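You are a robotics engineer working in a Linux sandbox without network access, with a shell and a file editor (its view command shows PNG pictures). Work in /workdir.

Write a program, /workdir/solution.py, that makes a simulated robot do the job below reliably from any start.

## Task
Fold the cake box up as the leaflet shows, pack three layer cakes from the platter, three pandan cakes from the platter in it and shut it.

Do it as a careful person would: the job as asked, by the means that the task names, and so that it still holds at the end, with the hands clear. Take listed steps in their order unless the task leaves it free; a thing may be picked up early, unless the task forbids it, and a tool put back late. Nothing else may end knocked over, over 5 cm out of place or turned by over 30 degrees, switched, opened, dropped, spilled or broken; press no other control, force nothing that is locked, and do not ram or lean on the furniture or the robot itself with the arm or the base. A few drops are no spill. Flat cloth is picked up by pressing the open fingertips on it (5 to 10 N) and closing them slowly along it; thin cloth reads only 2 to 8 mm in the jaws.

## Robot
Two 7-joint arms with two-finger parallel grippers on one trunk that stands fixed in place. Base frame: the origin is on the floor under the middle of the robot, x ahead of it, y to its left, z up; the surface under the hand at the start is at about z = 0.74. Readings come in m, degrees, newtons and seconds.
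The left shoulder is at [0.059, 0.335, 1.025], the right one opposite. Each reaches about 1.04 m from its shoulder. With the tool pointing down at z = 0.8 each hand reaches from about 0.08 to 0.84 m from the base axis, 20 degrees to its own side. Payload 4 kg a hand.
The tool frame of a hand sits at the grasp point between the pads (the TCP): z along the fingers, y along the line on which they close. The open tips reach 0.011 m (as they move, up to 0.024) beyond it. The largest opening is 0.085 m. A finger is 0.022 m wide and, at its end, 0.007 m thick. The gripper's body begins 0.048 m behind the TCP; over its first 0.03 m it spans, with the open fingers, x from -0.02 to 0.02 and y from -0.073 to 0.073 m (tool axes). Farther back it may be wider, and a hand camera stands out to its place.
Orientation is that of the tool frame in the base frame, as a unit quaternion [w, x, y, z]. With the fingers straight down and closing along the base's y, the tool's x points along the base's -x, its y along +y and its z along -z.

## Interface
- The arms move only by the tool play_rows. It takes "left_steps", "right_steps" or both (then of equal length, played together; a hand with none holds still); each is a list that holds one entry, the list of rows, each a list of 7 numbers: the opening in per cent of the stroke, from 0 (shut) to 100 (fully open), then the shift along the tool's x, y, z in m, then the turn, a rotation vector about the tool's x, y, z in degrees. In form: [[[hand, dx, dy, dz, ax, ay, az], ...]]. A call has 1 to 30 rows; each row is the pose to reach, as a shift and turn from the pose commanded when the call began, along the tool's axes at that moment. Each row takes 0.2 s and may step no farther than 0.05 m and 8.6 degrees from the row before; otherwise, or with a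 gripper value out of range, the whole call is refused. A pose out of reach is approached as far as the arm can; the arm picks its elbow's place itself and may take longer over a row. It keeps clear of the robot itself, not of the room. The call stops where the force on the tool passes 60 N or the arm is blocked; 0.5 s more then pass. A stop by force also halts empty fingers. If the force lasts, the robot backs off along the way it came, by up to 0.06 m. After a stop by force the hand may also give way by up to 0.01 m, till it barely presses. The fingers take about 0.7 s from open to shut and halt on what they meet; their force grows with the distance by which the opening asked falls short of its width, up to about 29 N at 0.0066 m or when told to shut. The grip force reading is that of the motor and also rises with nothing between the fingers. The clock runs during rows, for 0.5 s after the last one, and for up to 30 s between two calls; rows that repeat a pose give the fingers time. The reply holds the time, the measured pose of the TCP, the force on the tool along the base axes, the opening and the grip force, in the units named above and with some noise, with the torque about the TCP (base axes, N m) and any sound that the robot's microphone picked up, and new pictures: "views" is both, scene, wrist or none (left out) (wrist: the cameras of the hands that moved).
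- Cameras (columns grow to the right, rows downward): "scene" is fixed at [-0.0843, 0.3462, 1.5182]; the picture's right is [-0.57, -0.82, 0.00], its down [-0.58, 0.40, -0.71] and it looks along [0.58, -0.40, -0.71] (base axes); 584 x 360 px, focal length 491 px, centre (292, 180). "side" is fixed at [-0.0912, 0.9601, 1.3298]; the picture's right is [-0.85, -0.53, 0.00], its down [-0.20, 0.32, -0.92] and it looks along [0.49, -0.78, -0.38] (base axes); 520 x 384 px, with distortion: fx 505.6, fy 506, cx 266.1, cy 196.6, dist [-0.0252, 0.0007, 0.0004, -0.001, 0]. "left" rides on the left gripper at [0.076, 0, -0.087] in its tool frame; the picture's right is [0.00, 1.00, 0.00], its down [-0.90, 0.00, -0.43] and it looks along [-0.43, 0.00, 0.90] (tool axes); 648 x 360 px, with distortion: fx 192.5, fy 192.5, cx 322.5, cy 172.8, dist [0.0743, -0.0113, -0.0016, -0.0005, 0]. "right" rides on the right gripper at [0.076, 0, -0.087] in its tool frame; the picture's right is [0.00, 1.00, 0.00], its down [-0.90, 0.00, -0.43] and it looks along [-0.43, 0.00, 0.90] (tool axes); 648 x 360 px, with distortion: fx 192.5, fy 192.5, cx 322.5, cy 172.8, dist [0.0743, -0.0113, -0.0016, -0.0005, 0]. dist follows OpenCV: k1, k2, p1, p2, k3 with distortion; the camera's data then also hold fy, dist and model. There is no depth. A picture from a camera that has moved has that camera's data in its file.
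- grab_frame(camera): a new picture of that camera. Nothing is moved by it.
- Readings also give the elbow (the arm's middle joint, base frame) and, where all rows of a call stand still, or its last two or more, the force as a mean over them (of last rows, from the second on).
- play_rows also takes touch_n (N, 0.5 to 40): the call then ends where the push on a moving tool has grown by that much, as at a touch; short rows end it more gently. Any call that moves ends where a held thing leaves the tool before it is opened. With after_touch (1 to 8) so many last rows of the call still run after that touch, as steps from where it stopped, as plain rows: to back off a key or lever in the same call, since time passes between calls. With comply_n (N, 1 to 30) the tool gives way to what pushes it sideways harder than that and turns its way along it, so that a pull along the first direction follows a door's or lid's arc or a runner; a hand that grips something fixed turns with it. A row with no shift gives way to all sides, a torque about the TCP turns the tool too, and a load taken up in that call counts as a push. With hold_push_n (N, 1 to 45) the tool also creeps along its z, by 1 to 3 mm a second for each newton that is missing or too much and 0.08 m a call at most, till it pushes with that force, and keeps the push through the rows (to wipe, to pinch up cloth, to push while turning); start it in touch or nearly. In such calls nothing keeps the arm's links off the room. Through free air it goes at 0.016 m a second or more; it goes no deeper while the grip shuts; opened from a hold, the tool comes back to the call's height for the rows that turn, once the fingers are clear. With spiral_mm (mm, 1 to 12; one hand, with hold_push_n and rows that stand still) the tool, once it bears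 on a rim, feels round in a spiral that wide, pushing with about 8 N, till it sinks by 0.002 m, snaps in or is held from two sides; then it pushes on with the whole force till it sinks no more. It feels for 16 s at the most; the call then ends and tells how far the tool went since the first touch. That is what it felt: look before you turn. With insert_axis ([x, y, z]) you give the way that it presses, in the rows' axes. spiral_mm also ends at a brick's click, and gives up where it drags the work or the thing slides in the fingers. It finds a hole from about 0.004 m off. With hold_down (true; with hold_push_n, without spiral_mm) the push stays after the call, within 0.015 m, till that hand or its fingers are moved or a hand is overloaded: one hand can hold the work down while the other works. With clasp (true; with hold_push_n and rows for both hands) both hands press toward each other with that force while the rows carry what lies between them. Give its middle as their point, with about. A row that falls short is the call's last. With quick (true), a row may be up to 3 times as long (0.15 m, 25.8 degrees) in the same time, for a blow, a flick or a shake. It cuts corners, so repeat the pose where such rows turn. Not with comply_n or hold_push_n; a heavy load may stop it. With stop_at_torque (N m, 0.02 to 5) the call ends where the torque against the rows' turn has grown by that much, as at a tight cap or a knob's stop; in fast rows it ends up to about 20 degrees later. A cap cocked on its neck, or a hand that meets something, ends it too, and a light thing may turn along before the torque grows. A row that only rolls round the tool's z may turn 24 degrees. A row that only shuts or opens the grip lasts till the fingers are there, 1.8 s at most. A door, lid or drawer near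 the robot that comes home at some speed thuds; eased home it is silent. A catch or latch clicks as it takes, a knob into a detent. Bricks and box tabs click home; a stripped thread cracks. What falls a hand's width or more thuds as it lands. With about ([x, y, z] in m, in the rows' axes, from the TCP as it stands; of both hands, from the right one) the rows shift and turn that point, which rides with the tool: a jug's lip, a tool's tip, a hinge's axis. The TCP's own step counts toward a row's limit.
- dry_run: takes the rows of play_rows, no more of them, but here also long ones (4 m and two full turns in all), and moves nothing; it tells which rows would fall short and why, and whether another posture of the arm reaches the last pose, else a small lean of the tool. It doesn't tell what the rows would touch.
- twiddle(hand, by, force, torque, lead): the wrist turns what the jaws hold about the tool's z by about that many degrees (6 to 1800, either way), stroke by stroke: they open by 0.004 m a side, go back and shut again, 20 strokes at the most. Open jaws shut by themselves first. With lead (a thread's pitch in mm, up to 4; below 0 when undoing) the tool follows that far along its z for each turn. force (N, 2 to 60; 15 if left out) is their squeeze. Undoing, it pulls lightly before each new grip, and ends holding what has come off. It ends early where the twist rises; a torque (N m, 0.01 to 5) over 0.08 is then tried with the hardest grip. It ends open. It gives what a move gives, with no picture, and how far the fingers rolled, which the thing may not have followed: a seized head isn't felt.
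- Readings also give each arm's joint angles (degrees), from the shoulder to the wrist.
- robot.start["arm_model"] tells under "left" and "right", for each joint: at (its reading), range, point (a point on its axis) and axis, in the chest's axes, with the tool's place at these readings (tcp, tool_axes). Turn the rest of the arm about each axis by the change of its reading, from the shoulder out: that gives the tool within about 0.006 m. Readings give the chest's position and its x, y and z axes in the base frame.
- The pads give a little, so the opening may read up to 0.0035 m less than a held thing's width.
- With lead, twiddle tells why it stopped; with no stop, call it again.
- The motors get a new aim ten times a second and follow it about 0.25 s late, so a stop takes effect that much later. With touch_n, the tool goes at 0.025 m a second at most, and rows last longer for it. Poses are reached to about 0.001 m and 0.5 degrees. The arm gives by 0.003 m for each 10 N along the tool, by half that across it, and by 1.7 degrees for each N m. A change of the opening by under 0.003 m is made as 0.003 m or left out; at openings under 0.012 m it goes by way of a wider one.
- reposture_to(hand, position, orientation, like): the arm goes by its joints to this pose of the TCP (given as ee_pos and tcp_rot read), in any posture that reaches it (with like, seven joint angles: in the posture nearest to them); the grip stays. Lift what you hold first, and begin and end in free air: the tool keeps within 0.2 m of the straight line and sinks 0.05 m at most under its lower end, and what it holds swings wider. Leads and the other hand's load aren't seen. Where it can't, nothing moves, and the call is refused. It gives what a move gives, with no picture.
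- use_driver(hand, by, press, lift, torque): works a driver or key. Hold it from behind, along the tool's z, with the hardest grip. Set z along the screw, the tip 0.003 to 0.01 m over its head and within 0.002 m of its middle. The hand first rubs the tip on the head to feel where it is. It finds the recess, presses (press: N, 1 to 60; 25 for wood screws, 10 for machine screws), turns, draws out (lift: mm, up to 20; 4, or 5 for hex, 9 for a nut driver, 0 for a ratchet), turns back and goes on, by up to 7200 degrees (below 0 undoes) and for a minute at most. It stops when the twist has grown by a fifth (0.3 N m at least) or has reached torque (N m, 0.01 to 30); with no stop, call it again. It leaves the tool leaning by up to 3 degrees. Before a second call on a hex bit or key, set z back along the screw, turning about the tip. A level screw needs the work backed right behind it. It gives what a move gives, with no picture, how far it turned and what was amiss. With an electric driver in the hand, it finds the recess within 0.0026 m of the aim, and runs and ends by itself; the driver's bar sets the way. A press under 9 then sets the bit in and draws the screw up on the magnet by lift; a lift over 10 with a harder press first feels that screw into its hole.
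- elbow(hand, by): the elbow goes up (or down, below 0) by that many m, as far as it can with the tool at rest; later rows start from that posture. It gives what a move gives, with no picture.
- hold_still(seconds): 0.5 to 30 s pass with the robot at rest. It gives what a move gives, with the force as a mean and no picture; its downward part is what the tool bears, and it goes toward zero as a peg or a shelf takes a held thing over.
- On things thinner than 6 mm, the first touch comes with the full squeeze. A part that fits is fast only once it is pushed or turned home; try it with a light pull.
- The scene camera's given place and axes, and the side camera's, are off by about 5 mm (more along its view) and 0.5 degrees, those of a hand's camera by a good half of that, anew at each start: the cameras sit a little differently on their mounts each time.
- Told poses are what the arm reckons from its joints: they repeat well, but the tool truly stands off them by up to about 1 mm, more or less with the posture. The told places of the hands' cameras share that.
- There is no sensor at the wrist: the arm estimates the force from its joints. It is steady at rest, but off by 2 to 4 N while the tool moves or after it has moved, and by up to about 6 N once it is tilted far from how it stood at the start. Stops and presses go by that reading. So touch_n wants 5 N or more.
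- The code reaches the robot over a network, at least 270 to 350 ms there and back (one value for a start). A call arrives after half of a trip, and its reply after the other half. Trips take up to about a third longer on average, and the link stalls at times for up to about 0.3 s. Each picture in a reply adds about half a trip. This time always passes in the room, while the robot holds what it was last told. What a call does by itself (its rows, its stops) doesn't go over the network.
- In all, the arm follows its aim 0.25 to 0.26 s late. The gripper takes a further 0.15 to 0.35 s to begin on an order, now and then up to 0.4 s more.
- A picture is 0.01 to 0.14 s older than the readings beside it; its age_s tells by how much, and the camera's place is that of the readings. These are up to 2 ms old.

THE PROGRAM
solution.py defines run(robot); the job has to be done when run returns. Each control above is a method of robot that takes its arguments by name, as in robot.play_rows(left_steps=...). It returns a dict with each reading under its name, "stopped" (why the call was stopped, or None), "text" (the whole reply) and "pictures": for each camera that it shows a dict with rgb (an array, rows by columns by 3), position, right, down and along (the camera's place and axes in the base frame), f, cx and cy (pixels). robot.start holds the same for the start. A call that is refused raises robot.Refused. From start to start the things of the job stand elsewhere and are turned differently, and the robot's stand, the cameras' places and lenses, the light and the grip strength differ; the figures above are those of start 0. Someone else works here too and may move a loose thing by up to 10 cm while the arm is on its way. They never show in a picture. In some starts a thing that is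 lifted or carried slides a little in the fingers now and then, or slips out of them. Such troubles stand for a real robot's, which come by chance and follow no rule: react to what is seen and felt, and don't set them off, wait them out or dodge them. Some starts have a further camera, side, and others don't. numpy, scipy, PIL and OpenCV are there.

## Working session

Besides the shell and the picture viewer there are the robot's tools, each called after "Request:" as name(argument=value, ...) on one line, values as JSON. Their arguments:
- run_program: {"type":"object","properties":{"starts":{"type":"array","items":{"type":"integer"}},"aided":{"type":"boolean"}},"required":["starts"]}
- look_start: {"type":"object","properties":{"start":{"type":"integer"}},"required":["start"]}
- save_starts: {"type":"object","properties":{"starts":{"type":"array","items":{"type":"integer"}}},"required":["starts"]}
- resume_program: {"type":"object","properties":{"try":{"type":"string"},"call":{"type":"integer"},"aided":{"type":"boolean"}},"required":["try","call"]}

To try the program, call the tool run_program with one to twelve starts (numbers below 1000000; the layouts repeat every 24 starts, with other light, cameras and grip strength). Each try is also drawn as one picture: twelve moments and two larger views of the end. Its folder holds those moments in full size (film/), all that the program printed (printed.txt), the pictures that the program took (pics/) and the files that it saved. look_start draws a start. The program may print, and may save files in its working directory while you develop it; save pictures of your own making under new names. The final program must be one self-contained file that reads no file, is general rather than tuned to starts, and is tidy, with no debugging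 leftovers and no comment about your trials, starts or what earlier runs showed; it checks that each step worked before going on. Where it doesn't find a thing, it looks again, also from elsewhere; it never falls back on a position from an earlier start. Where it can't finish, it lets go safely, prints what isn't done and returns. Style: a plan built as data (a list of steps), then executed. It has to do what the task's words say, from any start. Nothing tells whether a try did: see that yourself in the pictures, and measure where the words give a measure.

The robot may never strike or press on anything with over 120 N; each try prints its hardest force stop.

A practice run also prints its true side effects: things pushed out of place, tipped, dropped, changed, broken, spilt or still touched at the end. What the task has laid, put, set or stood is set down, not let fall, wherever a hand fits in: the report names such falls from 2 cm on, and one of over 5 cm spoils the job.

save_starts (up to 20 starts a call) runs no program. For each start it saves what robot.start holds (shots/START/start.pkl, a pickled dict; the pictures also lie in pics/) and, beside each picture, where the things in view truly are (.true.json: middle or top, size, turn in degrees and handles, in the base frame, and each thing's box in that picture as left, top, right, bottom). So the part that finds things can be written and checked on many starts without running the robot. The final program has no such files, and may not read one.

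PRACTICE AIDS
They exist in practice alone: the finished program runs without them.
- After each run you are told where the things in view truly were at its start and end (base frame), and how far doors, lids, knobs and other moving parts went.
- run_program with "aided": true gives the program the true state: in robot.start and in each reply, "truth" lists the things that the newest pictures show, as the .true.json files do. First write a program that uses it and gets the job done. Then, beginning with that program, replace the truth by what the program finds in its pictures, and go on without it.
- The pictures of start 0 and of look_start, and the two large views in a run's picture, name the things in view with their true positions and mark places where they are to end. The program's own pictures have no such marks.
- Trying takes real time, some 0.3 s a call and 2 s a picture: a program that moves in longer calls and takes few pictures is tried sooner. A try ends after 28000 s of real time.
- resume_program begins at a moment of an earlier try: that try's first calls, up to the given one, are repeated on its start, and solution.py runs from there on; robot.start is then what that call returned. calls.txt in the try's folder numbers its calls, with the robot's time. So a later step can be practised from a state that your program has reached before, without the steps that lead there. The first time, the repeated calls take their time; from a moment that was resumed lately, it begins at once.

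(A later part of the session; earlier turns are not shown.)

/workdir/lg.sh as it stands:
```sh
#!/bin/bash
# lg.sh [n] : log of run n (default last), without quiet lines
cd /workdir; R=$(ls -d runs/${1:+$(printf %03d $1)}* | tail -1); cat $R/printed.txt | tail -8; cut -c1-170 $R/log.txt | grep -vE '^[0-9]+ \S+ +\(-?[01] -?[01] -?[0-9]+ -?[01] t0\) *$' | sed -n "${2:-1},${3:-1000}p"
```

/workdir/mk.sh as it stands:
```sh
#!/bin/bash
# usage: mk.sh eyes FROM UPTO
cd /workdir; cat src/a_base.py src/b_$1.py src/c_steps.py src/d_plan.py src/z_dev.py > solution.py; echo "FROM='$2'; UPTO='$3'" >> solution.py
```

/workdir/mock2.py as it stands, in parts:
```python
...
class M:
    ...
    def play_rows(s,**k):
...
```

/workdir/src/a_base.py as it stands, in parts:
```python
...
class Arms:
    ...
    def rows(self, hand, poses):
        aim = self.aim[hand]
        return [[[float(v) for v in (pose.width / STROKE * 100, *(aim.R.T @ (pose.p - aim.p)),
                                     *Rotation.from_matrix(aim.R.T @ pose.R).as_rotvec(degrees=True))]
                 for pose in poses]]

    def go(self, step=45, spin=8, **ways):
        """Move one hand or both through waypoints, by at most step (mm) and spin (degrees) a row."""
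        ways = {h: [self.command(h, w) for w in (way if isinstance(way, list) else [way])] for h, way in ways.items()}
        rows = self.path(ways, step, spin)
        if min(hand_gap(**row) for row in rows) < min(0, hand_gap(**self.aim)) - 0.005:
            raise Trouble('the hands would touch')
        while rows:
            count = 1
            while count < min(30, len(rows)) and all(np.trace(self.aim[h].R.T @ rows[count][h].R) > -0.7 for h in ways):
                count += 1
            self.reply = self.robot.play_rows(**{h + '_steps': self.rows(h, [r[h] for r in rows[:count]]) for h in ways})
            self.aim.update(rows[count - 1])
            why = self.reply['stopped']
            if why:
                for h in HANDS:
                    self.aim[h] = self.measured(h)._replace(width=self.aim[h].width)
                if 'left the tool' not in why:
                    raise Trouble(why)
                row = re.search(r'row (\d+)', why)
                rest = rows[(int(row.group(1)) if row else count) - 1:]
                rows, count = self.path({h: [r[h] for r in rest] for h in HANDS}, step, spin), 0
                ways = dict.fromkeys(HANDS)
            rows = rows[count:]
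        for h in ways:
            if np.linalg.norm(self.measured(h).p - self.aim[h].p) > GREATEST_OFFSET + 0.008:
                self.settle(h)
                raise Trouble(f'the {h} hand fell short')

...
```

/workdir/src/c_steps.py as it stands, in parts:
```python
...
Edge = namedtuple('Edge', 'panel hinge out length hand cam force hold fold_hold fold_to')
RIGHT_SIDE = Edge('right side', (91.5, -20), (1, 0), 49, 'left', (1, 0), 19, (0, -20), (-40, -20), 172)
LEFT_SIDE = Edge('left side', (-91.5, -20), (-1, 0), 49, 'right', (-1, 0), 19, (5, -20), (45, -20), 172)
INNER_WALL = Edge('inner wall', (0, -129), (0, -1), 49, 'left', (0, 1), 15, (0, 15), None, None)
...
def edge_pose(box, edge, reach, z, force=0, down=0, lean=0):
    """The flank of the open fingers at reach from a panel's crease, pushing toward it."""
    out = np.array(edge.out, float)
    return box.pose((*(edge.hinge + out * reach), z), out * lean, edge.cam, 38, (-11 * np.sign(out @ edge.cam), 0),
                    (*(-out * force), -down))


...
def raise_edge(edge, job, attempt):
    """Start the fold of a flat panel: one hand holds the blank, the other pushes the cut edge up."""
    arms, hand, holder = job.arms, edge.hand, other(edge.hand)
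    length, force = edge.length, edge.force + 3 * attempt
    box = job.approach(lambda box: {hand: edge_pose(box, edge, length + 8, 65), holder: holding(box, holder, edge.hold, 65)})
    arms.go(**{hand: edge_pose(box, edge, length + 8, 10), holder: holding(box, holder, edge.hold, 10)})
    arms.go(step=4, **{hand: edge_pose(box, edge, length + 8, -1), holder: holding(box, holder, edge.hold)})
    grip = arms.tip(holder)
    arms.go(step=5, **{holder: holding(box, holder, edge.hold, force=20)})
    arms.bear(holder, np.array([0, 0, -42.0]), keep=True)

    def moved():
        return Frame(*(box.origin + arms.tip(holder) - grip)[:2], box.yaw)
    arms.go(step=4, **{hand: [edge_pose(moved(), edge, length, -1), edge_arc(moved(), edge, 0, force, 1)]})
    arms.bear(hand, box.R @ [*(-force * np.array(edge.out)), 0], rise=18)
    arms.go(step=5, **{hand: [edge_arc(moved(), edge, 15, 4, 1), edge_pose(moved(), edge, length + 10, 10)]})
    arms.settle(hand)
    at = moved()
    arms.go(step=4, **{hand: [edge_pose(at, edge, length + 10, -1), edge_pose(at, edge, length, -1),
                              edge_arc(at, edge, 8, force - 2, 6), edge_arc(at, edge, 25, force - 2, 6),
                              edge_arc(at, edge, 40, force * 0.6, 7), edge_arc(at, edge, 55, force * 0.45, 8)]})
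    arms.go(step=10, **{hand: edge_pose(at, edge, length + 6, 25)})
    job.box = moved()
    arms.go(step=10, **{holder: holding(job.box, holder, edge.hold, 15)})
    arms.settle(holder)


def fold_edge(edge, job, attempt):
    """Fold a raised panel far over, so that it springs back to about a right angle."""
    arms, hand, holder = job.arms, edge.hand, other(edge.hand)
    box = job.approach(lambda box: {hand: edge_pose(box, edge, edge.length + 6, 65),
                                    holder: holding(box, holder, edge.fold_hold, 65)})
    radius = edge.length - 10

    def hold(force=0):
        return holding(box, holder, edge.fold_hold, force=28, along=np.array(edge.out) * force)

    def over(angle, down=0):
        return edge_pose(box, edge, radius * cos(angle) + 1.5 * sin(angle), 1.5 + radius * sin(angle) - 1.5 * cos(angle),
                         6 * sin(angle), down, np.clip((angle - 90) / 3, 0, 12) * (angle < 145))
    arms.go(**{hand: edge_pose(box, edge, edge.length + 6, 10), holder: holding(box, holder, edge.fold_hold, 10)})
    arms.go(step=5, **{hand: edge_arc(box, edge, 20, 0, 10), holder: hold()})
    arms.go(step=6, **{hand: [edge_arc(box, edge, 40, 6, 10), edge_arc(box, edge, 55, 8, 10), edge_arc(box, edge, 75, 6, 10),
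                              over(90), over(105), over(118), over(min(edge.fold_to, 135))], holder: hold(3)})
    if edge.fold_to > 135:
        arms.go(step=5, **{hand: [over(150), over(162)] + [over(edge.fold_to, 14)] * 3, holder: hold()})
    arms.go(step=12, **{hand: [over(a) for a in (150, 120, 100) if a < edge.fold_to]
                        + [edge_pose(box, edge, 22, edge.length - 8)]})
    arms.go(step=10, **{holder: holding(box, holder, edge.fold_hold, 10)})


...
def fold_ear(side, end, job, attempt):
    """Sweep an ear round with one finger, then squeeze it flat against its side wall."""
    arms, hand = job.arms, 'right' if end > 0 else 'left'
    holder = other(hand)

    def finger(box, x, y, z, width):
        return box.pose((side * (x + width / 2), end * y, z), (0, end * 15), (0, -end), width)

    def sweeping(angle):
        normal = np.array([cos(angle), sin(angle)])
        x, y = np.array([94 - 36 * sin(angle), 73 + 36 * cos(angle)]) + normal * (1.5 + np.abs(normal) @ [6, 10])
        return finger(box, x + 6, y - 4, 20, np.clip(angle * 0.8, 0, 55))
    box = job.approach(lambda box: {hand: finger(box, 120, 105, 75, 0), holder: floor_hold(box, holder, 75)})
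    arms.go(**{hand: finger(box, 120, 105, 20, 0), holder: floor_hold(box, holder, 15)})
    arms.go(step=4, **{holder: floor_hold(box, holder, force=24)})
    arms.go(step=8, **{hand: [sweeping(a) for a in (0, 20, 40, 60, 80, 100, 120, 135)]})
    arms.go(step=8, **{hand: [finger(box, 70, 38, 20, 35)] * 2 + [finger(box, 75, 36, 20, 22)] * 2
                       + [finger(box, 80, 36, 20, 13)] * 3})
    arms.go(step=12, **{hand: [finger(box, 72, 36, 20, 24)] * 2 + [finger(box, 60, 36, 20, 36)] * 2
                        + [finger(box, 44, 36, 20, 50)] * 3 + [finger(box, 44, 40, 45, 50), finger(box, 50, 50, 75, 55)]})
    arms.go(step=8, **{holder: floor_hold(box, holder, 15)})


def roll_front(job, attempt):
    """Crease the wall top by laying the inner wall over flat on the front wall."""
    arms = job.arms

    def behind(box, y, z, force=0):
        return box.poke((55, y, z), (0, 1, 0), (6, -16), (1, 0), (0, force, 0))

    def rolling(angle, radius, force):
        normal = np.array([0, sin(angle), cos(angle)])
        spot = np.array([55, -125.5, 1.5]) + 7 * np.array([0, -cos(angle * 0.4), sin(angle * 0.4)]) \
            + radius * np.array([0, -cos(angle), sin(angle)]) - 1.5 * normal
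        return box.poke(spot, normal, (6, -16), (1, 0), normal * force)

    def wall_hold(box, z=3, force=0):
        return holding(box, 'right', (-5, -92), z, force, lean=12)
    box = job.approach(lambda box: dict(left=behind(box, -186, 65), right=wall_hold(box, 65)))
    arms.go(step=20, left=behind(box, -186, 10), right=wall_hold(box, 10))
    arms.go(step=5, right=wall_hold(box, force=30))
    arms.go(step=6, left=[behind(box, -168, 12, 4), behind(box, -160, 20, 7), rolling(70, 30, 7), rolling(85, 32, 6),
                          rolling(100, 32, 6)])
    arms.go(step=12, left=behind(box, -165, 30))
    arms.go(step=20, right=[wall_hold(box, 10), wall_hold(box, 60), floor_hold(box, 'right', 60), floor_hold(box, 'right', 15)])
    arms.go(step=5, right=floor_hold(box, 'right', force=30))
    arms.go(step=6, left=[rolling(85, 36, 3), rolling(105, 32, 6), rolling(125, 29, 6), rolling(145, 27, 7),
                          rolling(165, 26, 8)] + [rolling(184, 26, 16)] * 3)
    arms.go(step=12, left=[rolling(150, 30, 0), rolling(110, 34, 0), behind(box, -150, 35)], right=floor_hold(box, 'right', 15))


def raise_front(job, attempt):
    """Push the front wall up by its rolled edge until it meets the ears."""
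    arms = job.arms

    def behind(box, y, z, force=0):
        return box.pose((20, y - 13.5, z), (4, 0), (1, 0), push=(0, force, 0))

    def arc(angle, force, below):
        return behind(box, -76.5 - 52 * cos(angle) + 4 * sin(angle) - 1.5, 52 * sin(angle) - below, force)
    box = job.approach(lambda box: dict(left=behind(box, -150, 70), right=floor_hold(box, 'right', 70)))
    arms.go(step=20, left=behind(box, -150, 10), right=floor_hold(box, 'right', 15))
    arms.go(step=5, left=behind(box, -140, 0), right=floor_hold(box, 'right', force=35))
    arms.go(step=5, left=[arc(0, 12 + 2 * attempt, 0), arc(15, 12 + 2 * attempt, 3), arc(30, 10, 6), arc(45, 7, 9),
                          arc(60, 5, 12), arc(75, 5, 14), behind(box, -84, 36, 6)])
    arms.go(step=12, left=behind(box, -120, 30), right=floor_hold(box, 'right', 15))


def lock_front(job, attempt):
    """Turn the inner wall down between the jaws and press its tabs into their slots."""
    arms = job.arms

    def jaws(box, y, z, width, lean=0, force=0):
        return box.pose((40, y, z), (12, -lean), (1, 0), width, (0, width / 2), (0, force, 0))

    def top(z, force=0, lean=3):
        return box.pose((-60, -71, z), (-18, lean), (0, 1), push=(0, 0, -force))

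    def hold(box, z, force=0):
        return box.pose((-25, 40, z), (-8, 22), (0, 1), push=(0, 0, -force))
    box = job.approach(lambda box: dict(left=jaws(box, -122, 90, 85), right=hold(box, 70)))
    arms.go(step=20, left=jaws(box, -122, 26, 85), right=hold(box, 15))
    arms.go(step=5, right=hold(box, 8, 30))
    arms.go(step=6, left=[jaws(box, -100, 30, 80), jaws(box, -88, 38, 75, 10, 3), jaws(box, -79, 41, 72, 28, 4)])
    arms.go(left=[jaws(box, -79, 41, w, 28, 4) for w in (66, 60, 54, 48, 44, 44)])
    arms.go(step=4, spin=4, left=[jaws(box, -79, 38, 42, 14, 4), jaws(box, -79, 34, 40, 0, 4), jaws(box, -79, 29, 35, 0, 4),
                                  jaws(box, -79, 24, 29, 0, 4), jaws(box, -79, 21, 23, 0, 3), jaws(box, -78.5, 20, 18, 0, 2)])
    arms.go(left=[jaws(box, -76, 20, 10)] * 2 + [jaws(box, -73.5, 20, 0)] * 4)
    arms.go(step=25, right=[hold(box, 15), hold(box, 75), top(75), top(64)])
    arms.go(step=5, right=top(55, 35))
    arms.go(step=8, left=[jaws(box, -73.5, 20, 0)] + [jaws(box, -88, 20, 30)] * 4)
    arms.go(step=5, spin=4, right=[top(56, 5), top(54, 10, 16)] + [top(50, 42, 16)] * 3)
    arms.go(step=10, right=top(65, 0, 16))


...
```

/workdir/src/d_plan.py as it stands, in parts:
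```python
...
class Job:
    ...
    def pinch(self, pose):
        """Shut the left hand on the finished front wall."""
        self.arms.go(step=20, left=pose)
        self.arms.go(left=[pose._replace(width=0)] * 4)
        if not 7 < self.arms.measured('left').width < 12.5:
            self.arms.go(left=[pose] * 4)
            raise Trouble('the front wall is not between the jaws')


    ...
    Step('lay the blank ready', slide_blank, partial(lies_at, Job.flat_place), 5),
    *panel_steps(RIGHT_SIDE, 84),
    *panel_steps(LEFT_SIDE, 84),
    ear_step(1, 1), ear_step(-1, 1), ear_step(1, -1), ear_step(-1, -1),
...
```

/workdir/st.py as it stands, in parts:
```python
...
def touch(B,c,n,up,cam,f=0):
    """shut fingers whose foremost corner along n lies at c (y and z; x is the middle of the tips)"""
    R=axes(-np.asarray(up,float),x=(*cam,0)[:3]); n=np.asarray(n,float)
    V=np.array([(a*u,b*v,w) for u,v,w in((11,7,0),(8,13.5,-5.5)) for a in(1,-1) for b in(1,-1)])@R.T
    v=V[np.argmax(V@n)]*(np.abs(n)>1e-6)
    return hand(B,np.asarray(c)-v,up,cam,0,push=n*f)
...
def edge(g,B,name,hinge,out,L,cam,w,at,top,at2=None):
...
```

```bash
cd /workdir; grep -h "RS" runs/020_start0/printed.txt runs/021_start0/printed.txt | cut -c1-200 | head -40; ls runs/052_start0 runs/052_start0/film
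```

```text
down RS=0.0 LS=0.0 RFE=0.0 LBE=0.0 (0.444, -0.147, 0.742, -168.0, 0) FL [ 1.2  1.2 -1.2] FR [-1.8 -0.6 -0.9]
D8 RS=0.1 LS=0.6 RFE=0.0 LBE=0.0 (0.443, -0.148, 0.742, -168.0, 0) FL [-9.8 -0.3 -1.5] FR [ 8.5  1.2 -1. ]
D14 RS=0.2 LS=3.1 RFE=0.0 LBE=0.0 (0.443, -0.149, 0.742, -169.0, 0) FL [-14.6  -1.7  -0.9] FR [13.5  1.5 -0.8]
D16 z6 RS=4.2 LS=8.2 RFE=0.0 LBE=0.0 (0.442, -0.148, 0.743, -169.0, 1) FL [-15.6  -0.4  -2.7] FR [14.7  1.5 -0.8]
D18 z14 RS=13.6 LS=23.6 RFE=0.0 LBE=0.0 (0.444, -0.148, 0.741, -169.0, 0) FL [-14.5  -1.3  -3.5] FR [14.3  0.6  1.7]
D22 z22 RS=0.5 LS=6.2 RFE=-0.0 LBE=0.0 (0.463, -0.147, 0.742, -171.0, 0) FL [ 0.3  0.6 -1.8] FR [ 0.  -1.2  0. ]
th60 RS=0.5 LS=6.2 RFE=-0.0 LBE=0.0 (0.463, -0.147, 0.742, -171.0, 0) FL [ 2.6  0.8 -2. ] FR [-0.7 -0.7 -0.7]
th90 RS=0.5 LS=6.2 RFE=-0.0 LBE=0.0 (0.463, -0.147, 0.742, -171.0, 0) FL [-0.4 -0.2 -2.5] FR [ 1.  -0.6 -1.1]
th115 RS=0.5 LS=6.2 RFE=-0.0 LBE=0.0 (0.463, -0.147, 0.742, -171.0, 0) FL [-1.   0.7 -0.5] FR [ 0.6 -1.2 -0.5]
th135 RS=0.5 LS=6.2 RFE=-0.0 LBE=0.0 (0.463, -0.147, 0.742, -171.0, 0) FL [1.  0.3 0.6] FR [ 0.  -0.6 -1.2]
th145 RS=0.5 LS=6.2 RFE=-0.0 LBE=0.0 (0.463, -0.147, 0.742, -171.0, 0) FL [ 0.5 -0.2  0.5] FR [ 0.  -0.9 -1.2]
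rel RS=0.5 LS=6.2 RFE=-0.0 LBE=0.0 LFE=0.0 RBE=0.1 (0.463, -0.147, 0.742, -171.0, 0) FL [ 0.3  0.3 -1. ] FR [-0.6 -1.1 -1. ]
down RS=0.0 LS=0.0 (0.454, -0.147, 0.742, -173.0, 0) FL [ 2  1 -1] FR [0 0 0]
D RS=-0.0 LS=0.4 (0.438, -0.152, 0.741, -172.0, 0) FL [-1  0  2] FR [2 1 4]
th8 RS=-0.0 LS=0.3 (0.434, -0.153, 0.742, -172.0, 0) FL [ 1  0 -2] FR [ 0  0 -1]
th16 RS=-0.0 LS=0.3 (0.434, -0.153, 0.742, -172.0, 0) FL [ 2  2 -2] FR [ 0 -1 -1]
th24 RS=-0.0 LS=0.3 (0.434, -0.153, 0.742, -172.0, 0) FL [ 1  1 -1] FR [ 0 -1 -1]
rel RS=-0.0 LS=0.3 (0.434, -0.153, 0.742, -172.0, 0) FL [0 0 3] FR [ 1 -1  1]
D RS=-0.0 LS=0.2 (0.447, -0.154, 0.742, -172.0, 0) FL [-2 -1  2] FR [4 0 1]
th20 RS=-0.0 LS=0.1 (0.439, -0.155, 0.742, -172.0, 0) FL [-1  1 -2] FR [0 0 1]
th35 RS=-0.0 LS=0.1 (0.439, -0.155, 0.742, -172.0, 0) FL [ 1  1 -2] FR [0 0 0]
th50 RS=-0.0 LS=0.1 (0.439, -0.155, 0.742, -172.0, 0) FL [ 2  0 -2] FR [1 0 0]
th70 RS=-0.0 LS=0.1 (0.439, -0.155, 0.742, -172.0, 0) FL [ 0  1 -1] FR [ 0  0 -1]
th90 RS=-0.0 LS=0.1 (0.439, -0.155, 0.742, -172.0, 0) FL [-1  2  1] FR [ 0 -1  0]
th115 RS=-0.0 LS=0.1 (0.439, -0.155, 0.742, -172.0, 0) FL [ 0  1 -1] FR [-1 -1  1]
th135 RS=-0.0 LS=0.1 (0.439, -0.155, 0.742, -172.0, 0) FL [-1  0 -1] FR [ 1 -1  0]
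th145 RS=-0.0 LS=0.1 (0.439, -0.155, 0.742, -172.0, 0) FL [0 0 0] FR [0 0 0]
rel RS=-0.0 LS=0.1 RFE=0.0 LBE=0.0 LFE=0.0 RBE=0.0 (0.439, -0.155, 0.742, -172.0, 0) FL [ 1  1 -3] FR [ 0 -1  0]
runs/052_start0:
calls.txt
film
film.png
log.pkl
log.txt
pics
printed.txt
solution.py
views.pkl

runs/052_start0/film:
00_0s.png
01_11s.png
02_28s.png
03_41s.png
04_55s.png
05_75s.png
06_86s.png
07_107s.png
08_123s.png
09_138s.png
10_173s.png
11_187s.png
```

View /workdir/runs/052_start0/film.png

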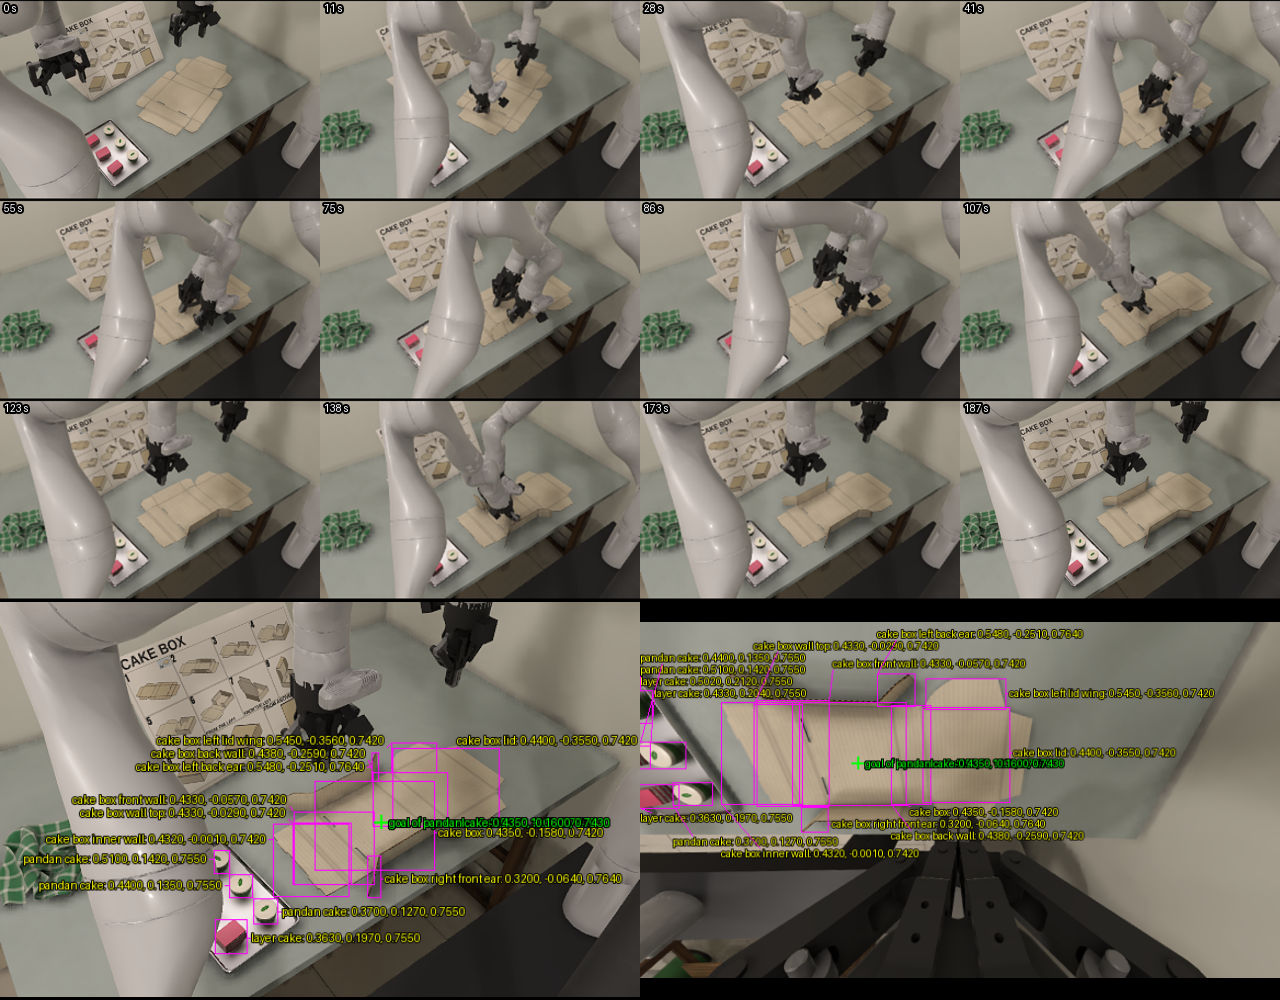

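```bash
cd /workdir; grep -h "RS=" runs/02[3-9]_start0/printed.txt runs/03*_start0/printed.txt | cut -c1-130 | grep -E "^(th162|rel|free)" | awk '!s[$0]++' | head -20; cat runs/048_start0/printed.txt | tail -5 | cut -c1-250
```

```text
rel RS=0.6 LS=1.2 (0.454, -0.144, 0.742, -180.0, 0) FL [ 2  1 -2] FR [ 0 -1  0]
rel RS=1.3 LS=1.1 (0.453, -0.144, 0.742, -180.0, 0) FL [ 0  1 -1] FR [1 0 0]
rel RS=18.8 LS=16.2 (1 -0 2 0 t0) l[-1,-1,-1] r[1,1,1]
rel RS=69.1 LS=76.2 RFE=-1.0 LFE=-0.6 RBE=-1.0 LBE=-0.7 (-5 1 2 0 t0) l[-3,0,-3] r[0,0,0]
rel RFE=84.9 RS=58.4 (0 0 1 0 t0) l[-1,0,-1] r[0,-1,8]
free RFE=None LFE=86.1 RBE=None LBE=-0.7 RS=58.4 LS=64.2 (0 0 2 0 t0) l[-1,0,-1] r[0,1,-1]
rel RBE=-1.5 RS=44.6 (-44 -31 1 19 t0) l[-5,-2,9] r[1,1,-2]
free RFE=84.5 LFE=None RBE=-1.5 LBE=-0.7 RS=44.6 LS=None (-42 -31 2 19 t0) l[0,0,-2] r[0,0,0]
rel RS=19.8 LS=16.4 (1 -0 2 0 t0) l[0,-1,1] r[1,1,1]
rel RS=68.0 LS=77.7 RFE=-0.0 LFE=-1.1 RBE=-0.0 LBE=-1.1 (-7 -0 2 0 t0) l[-2,-1,-2] r[1,0,0]
rel RS=18.4 LS=16.8 (1 -0 2 0 t0) l[-1,-1,0] r[0,1,0]
rel RS=74.2 LS=73.7 RFE=-0.6 LFE=-0.7 RBE=-0.6 LBE=-0.7 (5 -1 2 0 t0) l[0,0,0] r[0,1,0]
rel RBE=91.0 RS=62.8 (0 1 1 0 t0) l[-2,-1,20] r[1,0,0]
free RFE=None LFE=-0.7 RBE=90.9 LBE=90.8 RS=62.8 LS=63.8 FW=0.0 TOP=0.1 IW=None (0 1 2 0 t0) l[0,0,-1] r[0,1,0]
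rel RFE=92.5 RS=63.7 (0 0 1 0 t0) l[-1,0,0] r[0,0,20]
rel FW=None TOP=0.1 IW=-0.0 RS=63.7 LS=63.2 RFE=None LFE=None (0 0 1 0 t0) l[-2,0,2] r[0,0,20]
free RFE=92.4 LFE=91.9 RBE=90.9 LBE=90.8 RS=None LS=None FW=0.0 TOP=0.1 IW=-0.0 (0 0 2 0 t0) l[-1,0,0] r[0,1,0]
rel RS=18.8 LS=16.4 (-0 -1 2 0 t0) l[-1,-2,-1] r[0,0,1]
rel RS=68.9 LS=77.9 RFE=-1.0 LFE=-1.6 RBE=-1.0 LBE=-1.8 (-19 -0 2 0 t0) l[-1,0,-1] r[-1,1,0]
rel RBE=93.0 RS=61.8 (0 0 1 0 t0) l[1,0,20] r[0,0,-1]
e1 BW=87.4 LID=91.7 FL=87.8 RW=91.5 LW=None (0 -2 1 0 t0) l[-2,1,0] r[2,-1,2]
free BW=None LID=92.0 FL=87.6 RW=91.5 LW=92.6 (1 -1 1 0 t0) l[-2,1,0] r[0,0,0]
press BW=None LID=93.9 FL=85.9 RW=91.5 LW=92.6 (1 -1 1 0 t0) l[-2,0,1] r[0,0,0]
free BW=None LID=94.0 FL=85.7 RW=91.5 LW=92.6 (1 -1 1 0 t0) l[-1,0,-2] r[0,0,0]
end BW=87.5 LID=94.0 FL=85.7 RW=None LW=92.6 (1 -1 1 0 t0) l[-1,0,-2] r[1,-2,0]
```

```bash
cd /workdir; for r in 030 031 032 033 034 035 038; do echo == $r; grep -h "RS=" runs/${r}_start0/printed.txt | cut -c1-130 | grep -E "^(th1[56]|rel|free|sq|end|lock)" | tail -9; done | head -70
```

```text
== 030
rel FW=1.1 TOP=-0.2 IW=0.0 RS=76.8 LS=81.6 (-1 0 1 0 t0) l[-1,-1,1] r[1,0,34]
rel FW=None TOP=None IW=12.8 RS=76.8 LS=81.6 (-1 0 1 0 t0) l[0,0,-2] r[1,0,34]
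== 031
rel FW=-0.0 TOP=12.2 IW=4.9 RS=76.8 LS=81.6 (-1 0 1 0 t0) l[-2,0,1] r[1,0,34]
rel FW=None TOP=None IW=7.7 RS=76.8 LS=81.6 (-1 1 1 0 t0) l[-2,1,-2] r[0,1,34]
== 032
rel FW=0.6 TOP=6.1 IW=12.4 RS=76.8 LS=81.6 (-1 0 1 0 t0) l[-3,0,-2] r[1,0,33]
rel FW=None TOP=None IW=16.0 RS=76.6 LS=81.0 (-1 1 1 0 t0) l[-2,0,-2] r[1,1,33]
== 033
rel FW=None TOP=5.3 IW=12.5 RS=76.8 LS=81.6 (-1 0 1 0 t0) l[-1,-1,-3] r[1,0,34]
== 034
rel FW=None TOP=5.8 IW=13.0 RS=76.8 LS=81.6 (-1 0 1 0 t0) l[-2,0,0] r[1,0,35]
== 035
rel FW=None TOP=6.6 IW=11.4 RS=76.8 LS=81.6 (-1 0 1 0 t0) l[-1,1,-1] r[1,0,34]
== 038
rel FW=None TOP=5.8 IW=12.0 RS=76.8 LS=81.6 (-1 0 1 0 t0) l[-1,0,-1] r[1,0,34]
```

```bash
cd /workdir; python3 - <<'E'
p='src/a_base.py'; s=open(p).read()
s=s.replace("def go(self, step=45, spin=8, **ways):","def go(self, step=45, spin=8, feel=False, **ways):")
s=s.replace('''by at most step (mm) and spin (degrees) a row."""''','''by at most step (mm) and spin (degrees) a row.

        With feel, the move is one that should meet nothing, and it ends at a touch.
        """''')
s=s.replace('''            self.reply = self.robot.play_rows(**{h + '_steps': self.rows(h, [r[h] for r in rows[:count]]) for h in ways})
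''','''            steps = {h + '_steps': self.rows(h, [row[h] for row in rows[:count]]) for h in ways}
            self.reply = self.robot.play_rows(**steps, **({'touch_n': 12} if feel else {}))
''')
open(p,'w').write(s)
p='src/c_steps.py'; s=open(p).read()
s=s.replace("(-40, -20), 172)","(-40, -20), 165)").replace("(45, -20), 172)","(45, -20), 165)")
s=s.replace("{hand: finger(box, 120, 105, 75, 0), holder","{hand: finger(box, 140, 78, 68, 0), holder").replace("arms.go(**{hand: finger(box, 120, 105, 20, 0), holder","arms.go(feel=True, **{hand: finger(box, 140, 78, 20, 0), holder")
s=s.replace("for a in (0, 20, 40, 60, 80, 100, 120, 135)","for a in (-40, -20, 0, 20, 40, 60, 80, 100, 120, 135)")
s=s.replace("arms.go(**{hand: edge_pose(box, edge, length + 8, 10), holder","arms.go(feel=True, **{hand: edge_pose(box, edge, length + 8, 10), holder")
s=s.replace("arms.go(**{hand: edge_pose(box, edge, edge.length + 6, 10), holder","arms.go(feel=True, **{hand: edge_pose(box, edge, edge.length + 6, 10), holder")
s=s.replace("arms.go(step=20, left=behind(box, -186, 10)","arms.go(feel=True, left=behind(box, -186, 10)").replace("arms.go(step=20, left=behind(box, -150, 10)","arms.go(feel=True, left=behind(box, -150, 10)").replace("arms.go(step=20, left=jaws(box, -122, 26, 85)","arms.go(feel=True, left=jaws(box, -122, 26, 85)")
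open(p,'w').write(s)
p='src/d_plan.py'; s=open(p).read()
s=s.replace("RIGHT_SIDE, 84","RIGHT_SIDE, 78").replace("LEFT_SIDE, 84","LEFT_SIDE, 78").replace("self.arms.go(step=20, left=pose)","self.arms.go(feel=True, left=pose)")
open(p,'w').write(s)
E
./mk.sh truth "" ""; python3 mock2.py 0 | cut -c1-400
```

```text
0 flat y -0.160 tray y -0.004 calls 234 time 545 leaf 0.638 raise_edge:371 wall -0.566 <lambda>:43
     fold_ear:423 right near 243; fold_ear:425 right near 246; raise_edge:371 gap 6; fold_edge:398 gap -1; fold_edge:399 gap 1
```

Request:
run_program(starts=[0], aided=true)

```text
start 0: the program ran to its end; ended at 422 s after 184 calls; force stops 0; side effects: none; picture: runs/053_start0/film.png
truly, at the start (base frame, m): cake box middle [0.507, -0.184, 0.741], turned -159.0 degrees; layer cake middle [0.502, 0.212, 0.755], turned -82.0 degrees; cake box inside top [0.507, -0.185, 0.743], turned -159.0 degrees; layer cake middle [0.363, 0.197, 0.755], turned -80.0 degrees; layer cake middle [0.433, 0.204, 0.755], turned -89.0 degrees; pandan cake middle [0.37, 0.127, 0.755], turned -84.0 degrees; pandan cake middle [0.51, 0.142, 0.755], turned 16.0 degrees; pandan cake middle [0.44, 0.135, 0.755], turned -34.0 degrees; platter middle [0.436, 0.171, 0.746], turned -84.0 degrees; cake box front wall middle [0.47, -0.089, 0.741], turned to -0.0 degrees (shut 90.0, open 0.0); cake box right front ear middle [0.362, -0.13, 0.741], turned to -0.0 degrees (shut 90.0, open 0.0); cake box wall top middle [0.46, -0.064, 0.741], turned to -0.0 degrees (shut 90.0, open 0.0); cake box right side middle [0.399, -0.226, 0.741], turned to 0.0 degrees (shut 90.0, open 0.0); cake box inner wall middle [0.45, -0.038, 0.741], turned to 0.0 degrees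 (shut 90.0, open 0.0); cake box left front ear middle [0.578, -0.046, 0.741], turned to -0.0 degrees (shut 90.0, open 0.0); cake box back wall middle [0.544, -0.278, 0.741], turned to -0.0 degrees (shut 90.0, open 0.0)
truly, at the end (base frame, m): cake box middle [0.432, -0.144, 0.742], turned -178.0 degrees; layer cake middle [0.502, 0.212, 0.755], turned -82.0 degrees; cake box inside top [0.432, -0.145, 0.743], turned -178.0 degrees; layer cake middle [0.363, 0.197, 0.755], turned -80.0 degrees; layer cake middle [0.433, 0.204, 0.755], turned -89.0 degrees; pandan cake middle [0.37, 0.127, 0.755], turned -84.0 degrees; pandan cake middle [0.51, 0.142, 0.755], turned 16.0 degrees; pandan cake middle [0.44, 0.135, 0.755], turned -34.0 degrees; cake box inner wall middle [0.427, -0.009, 0.767], turned to 76.3 degrees (shut 90.0, open 0.0); cake box right front ear middle [0.364, -0.074, 0.769], turned to 91.2 degrees (shut 90.0, open 0.0); cake box left front ear middle [0.493, -0.068, 0.768], turned to 90.5 degrees (shut 90.0, open 0.0); cake box wall top middle [0.427, -0.015, 0.742], turned to 8.3 degrees (shut 90.0, open 0.0); cake box lid middle [0.441, -0.341, 0.741], turned to 0.0 degrees (shut 90.0, open 0.0); cake box front wall middle [0.428, -0.043, 0.742], turned to -0.0 degrees (shut 90.0, open 0.0); cake box left back ear middle [0.501, -0.214, 0.768], turned to 90.8 degrees (shut 90.0, open 0.0); cake box left lid wing middle [0.546, -0.339, 0.742], turned to 0.1 degrees (shut 90.0, open 0.0)
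truly, parts that move: cake box front wall turns from 90 (shut) to 0 (open) degrees: -0 at the start, -0.1 to 2.9 on the way, -0 at the end; cake box right front ear turns from 90 (shut) to 0 (open) degrees: -0 at the start, -73.2 to 169.2 on the way, 91.2 at the end; cake box wall top turns from 90 (shut) to 0 (open) degrees: -0 at the start, -0 to 25.5 on the way, 8.3 at the end; cake box right side turns from 90 (shut) to 0 (open) degrees: 0 at the start, 0 to 160 on the way, 84 at the end; cake box inner wall turns from 90 (shut) to 0 (open) degrees: 0 at the start, -0.1 to 154.4 on the way, 76.3 at the end; cake box left front ear turns from 90 (shut) to 0 (open) degrees: -0 at the start, -77.1 to 169 on the way, 90.5 at the end; cake box back wall turns from 90 (shut) to 0 (open) degrees: -0 at the start, -0 to 0.1 on the way, 0 at the end; cake box lid turns from 90 (shut) to 0 (open) degrees: 0 at the start, 0 to 0 on the way, 0 at the end
Not done: raise the front wall; lock the front wall; move the tray; raise the right wing; fold the right wing; move the tray; raise the left wing; fold the left wing; raise the flap; fold the flap; lift the lid; shut the lid
```

```bash
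cd /workdir; ./lg.sh | sed -n '1,8p;/## fold the right back/,$p'
```

```text
Not done: raise the front wall; lock the front wall; move the tray; raise the right wing; fold the right wing; move the tray; raise the left wing; fold the left wing; raise the flap; fold the flap; lift the lid; shut the lid
## lay the blank ready
8 slide_blank:335  (0 0 1 0 t0) l-1,-2,10 r2,1,8 
9 slide_blank:336  (49 -39 2 -16 t0) l-2,2,9 r-5,1,10 
10 slide_blank:337  (51 -41 2 -16 t0)  
17 slide_blank:335  (0 0 1 0 t0) l-1,-0,8 r-0,1,9 
18 slide_blank:336  (7 -4 2 -3 t0) l1,2,7 r-3,-1,8 
19 slide_blank:337  (8 -4 2 -3 t0)  
## fold the right back ear in
80 fold_ear:424  (-1 0 1 0 t0) l-1,-2,25 
81 fold_ear:425 RBE=139 (-1 0 1 0 t0) l-2,-2,25 
82 fold_ear:426 RBE=169 RS=89 (-1 0 1 0 t0) l-2,-2,26 
83 fold_ear:428 RBE=91 RS=84 (-1 1 1 0 t0) l-3,1,23 
84 fold_ear:430  (0 1 2 1 t0)  stopped in row 4 (left hand): the held thing left the tool; the commanded pose is now the measured one
   -> True 0.434 -0.162 183.0 RS=84 LS=85 RFE=-36 LFE=-38 RBE=91 LBE=-38 elb [ 0.18 -0.33  1.43]
## fold the left back ear in
92 fold_ear:424  (0 0 1 0 t0) l-2,-1,24 
93 fold_ear:425 LBE=139 (0 0 1 0 t0) l-2,-2,24 
94 fold_ear:426 LBE=168 LS=92 (0 0 1 0 t0) l-2,-2,24 
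95 fold_ear:428 LBE=91 LS=86 (1 1 1 -1 t0) l-1,1,24 
96 fold_ear:430  (1 -0 2 -1 t0)  stopped in row 4 (left hand): the held thing left the tool; the commanded pose is now the measured one
   -> True 0.433 -0.162 182.0 RS=84 LS=86 RFE=-36 LFE=-38 RBE=91 LBE=91 elb [ 0.18 -0.34  1.43]
## fold the right front ear in
104 fold_ear:424  (0 0 1 0 t0) r1,1,25 
105 fold_ear:425 RFE=139 (0 0 1 0 t0) r1,1,24 
106 fold_ear:426 RFE=169 RS=89 (0 0 1 0 t0) r1,1,25 
107 fold_ear:428 RFE=92 RS=84 (-1 -1 1 0 t0) r0,0,24 
108 fold_ear:430  (-1 -1 2 0 t0)  stopped in row 3 (right hand): the held thing left the tool; the commanded pose is now the measured one
   -> True 0.434 -0.161 182.0 RS=84 LS=86 RFE=91 LFE=-38 RBE=91 LBE=91 elb [ 0.18 -0.34  1.43]
## fold the left front ear in
116 fold_ear:424  (0 0 1 0 t0) r1,1,23 
117 fold_ear:425 LFE=140 LS=84 (0 0 1 0 t0) r1,1,23 
118 fold_ear:426 LFE=169 LS=91 (0 0 1 0 t0) r1,1,23 
119 fold_ear:428 LFE=91 LS=86 (1 -1 1 0 t0) r1,-0,22 
120 fold_ear:430  (0 0 2 0 t0)  stopped in row 3 (right hand): the held thing left the tool; the commanded pose is now the measured one
   -> True 0.434 -0.161 182.0 RS=84 LS=86 RFE=91 LFE=91 RBE=91 LBE=91 elb [ 0.18 -0.34  1.43]
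## raise the inner wall
129 raise_edge:361  (0 0 1 0 t0) r-1,-0,18 
130 raise_edge:362  (0 0 1 0 t0) r0,1,41 
131 raise_edge:366  (0 0 1 0 t0) l-0,-19,6 r0,2,41 
132 raise_edge:367 IW=7 TOP=7 FW=3 (0 0 1 0 t0) l-1,-12,-1 r-0,3,44 
133 raise_edge:368 IW=1 TOP=1 FW=1 (0 0 1 0 t0) r-0,3,43 
134 raise_edge:371 IW=50 TOP=14 (0 0 1 0 t0) l-1,-7,3 r0,3,43 
135 raise_edge:374 IW=22 TOP=1 (0 0 1 0 t0) r-0,3,44 
136 raise_edge:376  (2 0 2 0 t0)  
   -> True 0.432 -0.162 182.0 IW=23 RS=84 LS=86 RFE=91 LFE=91 RBE=91 LBE=91 elb [ 0.17 -0.34  1.43]
## roll the wall top
142 roll_front:449  (0 0 2 0 t0) l-3,-1,3 
143 roll_front:450  (0 0 2 0 t0) l-4,-1,3 r1,1,29 
144 roll_front:451 IW=85 TOP=16 (0 0 2 0 t0) l1,-4,-2 r1,1,28 
145 roll_front:453 TOP=4 IW=43 (0 0 2 0 t0) r1,1,29 
146 roll_front:454 IW=42 (0 1 2 0 t0)  
147 roll_front:455  (0 1 1 0 t0) r1,1,29 
148 roll_front:456 IW=154 TOP=26 (0 1 1 0 t0) l-2,-6,11 r0,1,29 
149 roll_front:458 IW=108 TOP=12 (-1 4 2 1 t0)  stopped in row 5 (right hand): the held thing left the tool; the commanded pose is now the measured one
150 roll_front:458 IW=84 TOP=10 (-2 14 2 1 t0)  
   -> True 0.434 -0.176 183.0 TOP=10 IW=94 RS=84 LS=86 RFE=91 LFE=90 RBE=91 LBE=91 elb [ 0.17 -0.35  1.43]
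## raise the front wall
157 raise_front:472 IW=97 (0 0 1 0 t0) r-0,1,31 
158 raise_front:473 IW=84 (0 1 1 0 t0) r1,3,32 
159 raise_front:475 IW=76 TOP=8 (-1 -11 2 0 t0)  stopped in row 4 (right hand): the held thing left the tool; the commanded pose is now the measured one
160 raise_front:475  (-1 -11 2 0 t0)  
167 raise_front:472 IW=92 TOP=4 (1 -0 1 0 t0) l-1,-3,13 r1,0,34 
168 raise_front:473 IW=86 TOP=9 (1 -0 1 0 t0) r1,0,34 
169 raise_front:475 IW=76 (0 -11 2 0 t0)  stopped in row 4 (right hand): the held thing left the tool; the commanded pose is now the measured one
170 raise_front:475  (0 -11 2 0 t0)  
177 raise_front:472 IW=93 TOP=3 (0 0 1 0 t0) l-1,-1,11 r0,-0,31 
178 raise_front:473 IW=87 TOP=9 (0 0 1 0 t0) r1,0,31 
179 raise_front:475 IW=76 (0 -10 2 -1 t0)  stopped in row 4 (right hand): the held thing left the tool; the commanded pose is now the measured one
180 raise_front:475  (0 -10 2 -1 t0)  
   -> False 0.432 -0.144 182.0 TOP=8 IW=85 RS=84 LS=86 RFE=91 LFE=90 RBE=91 LBE=91 elb [ 0.18 -0.35  1.43]
```

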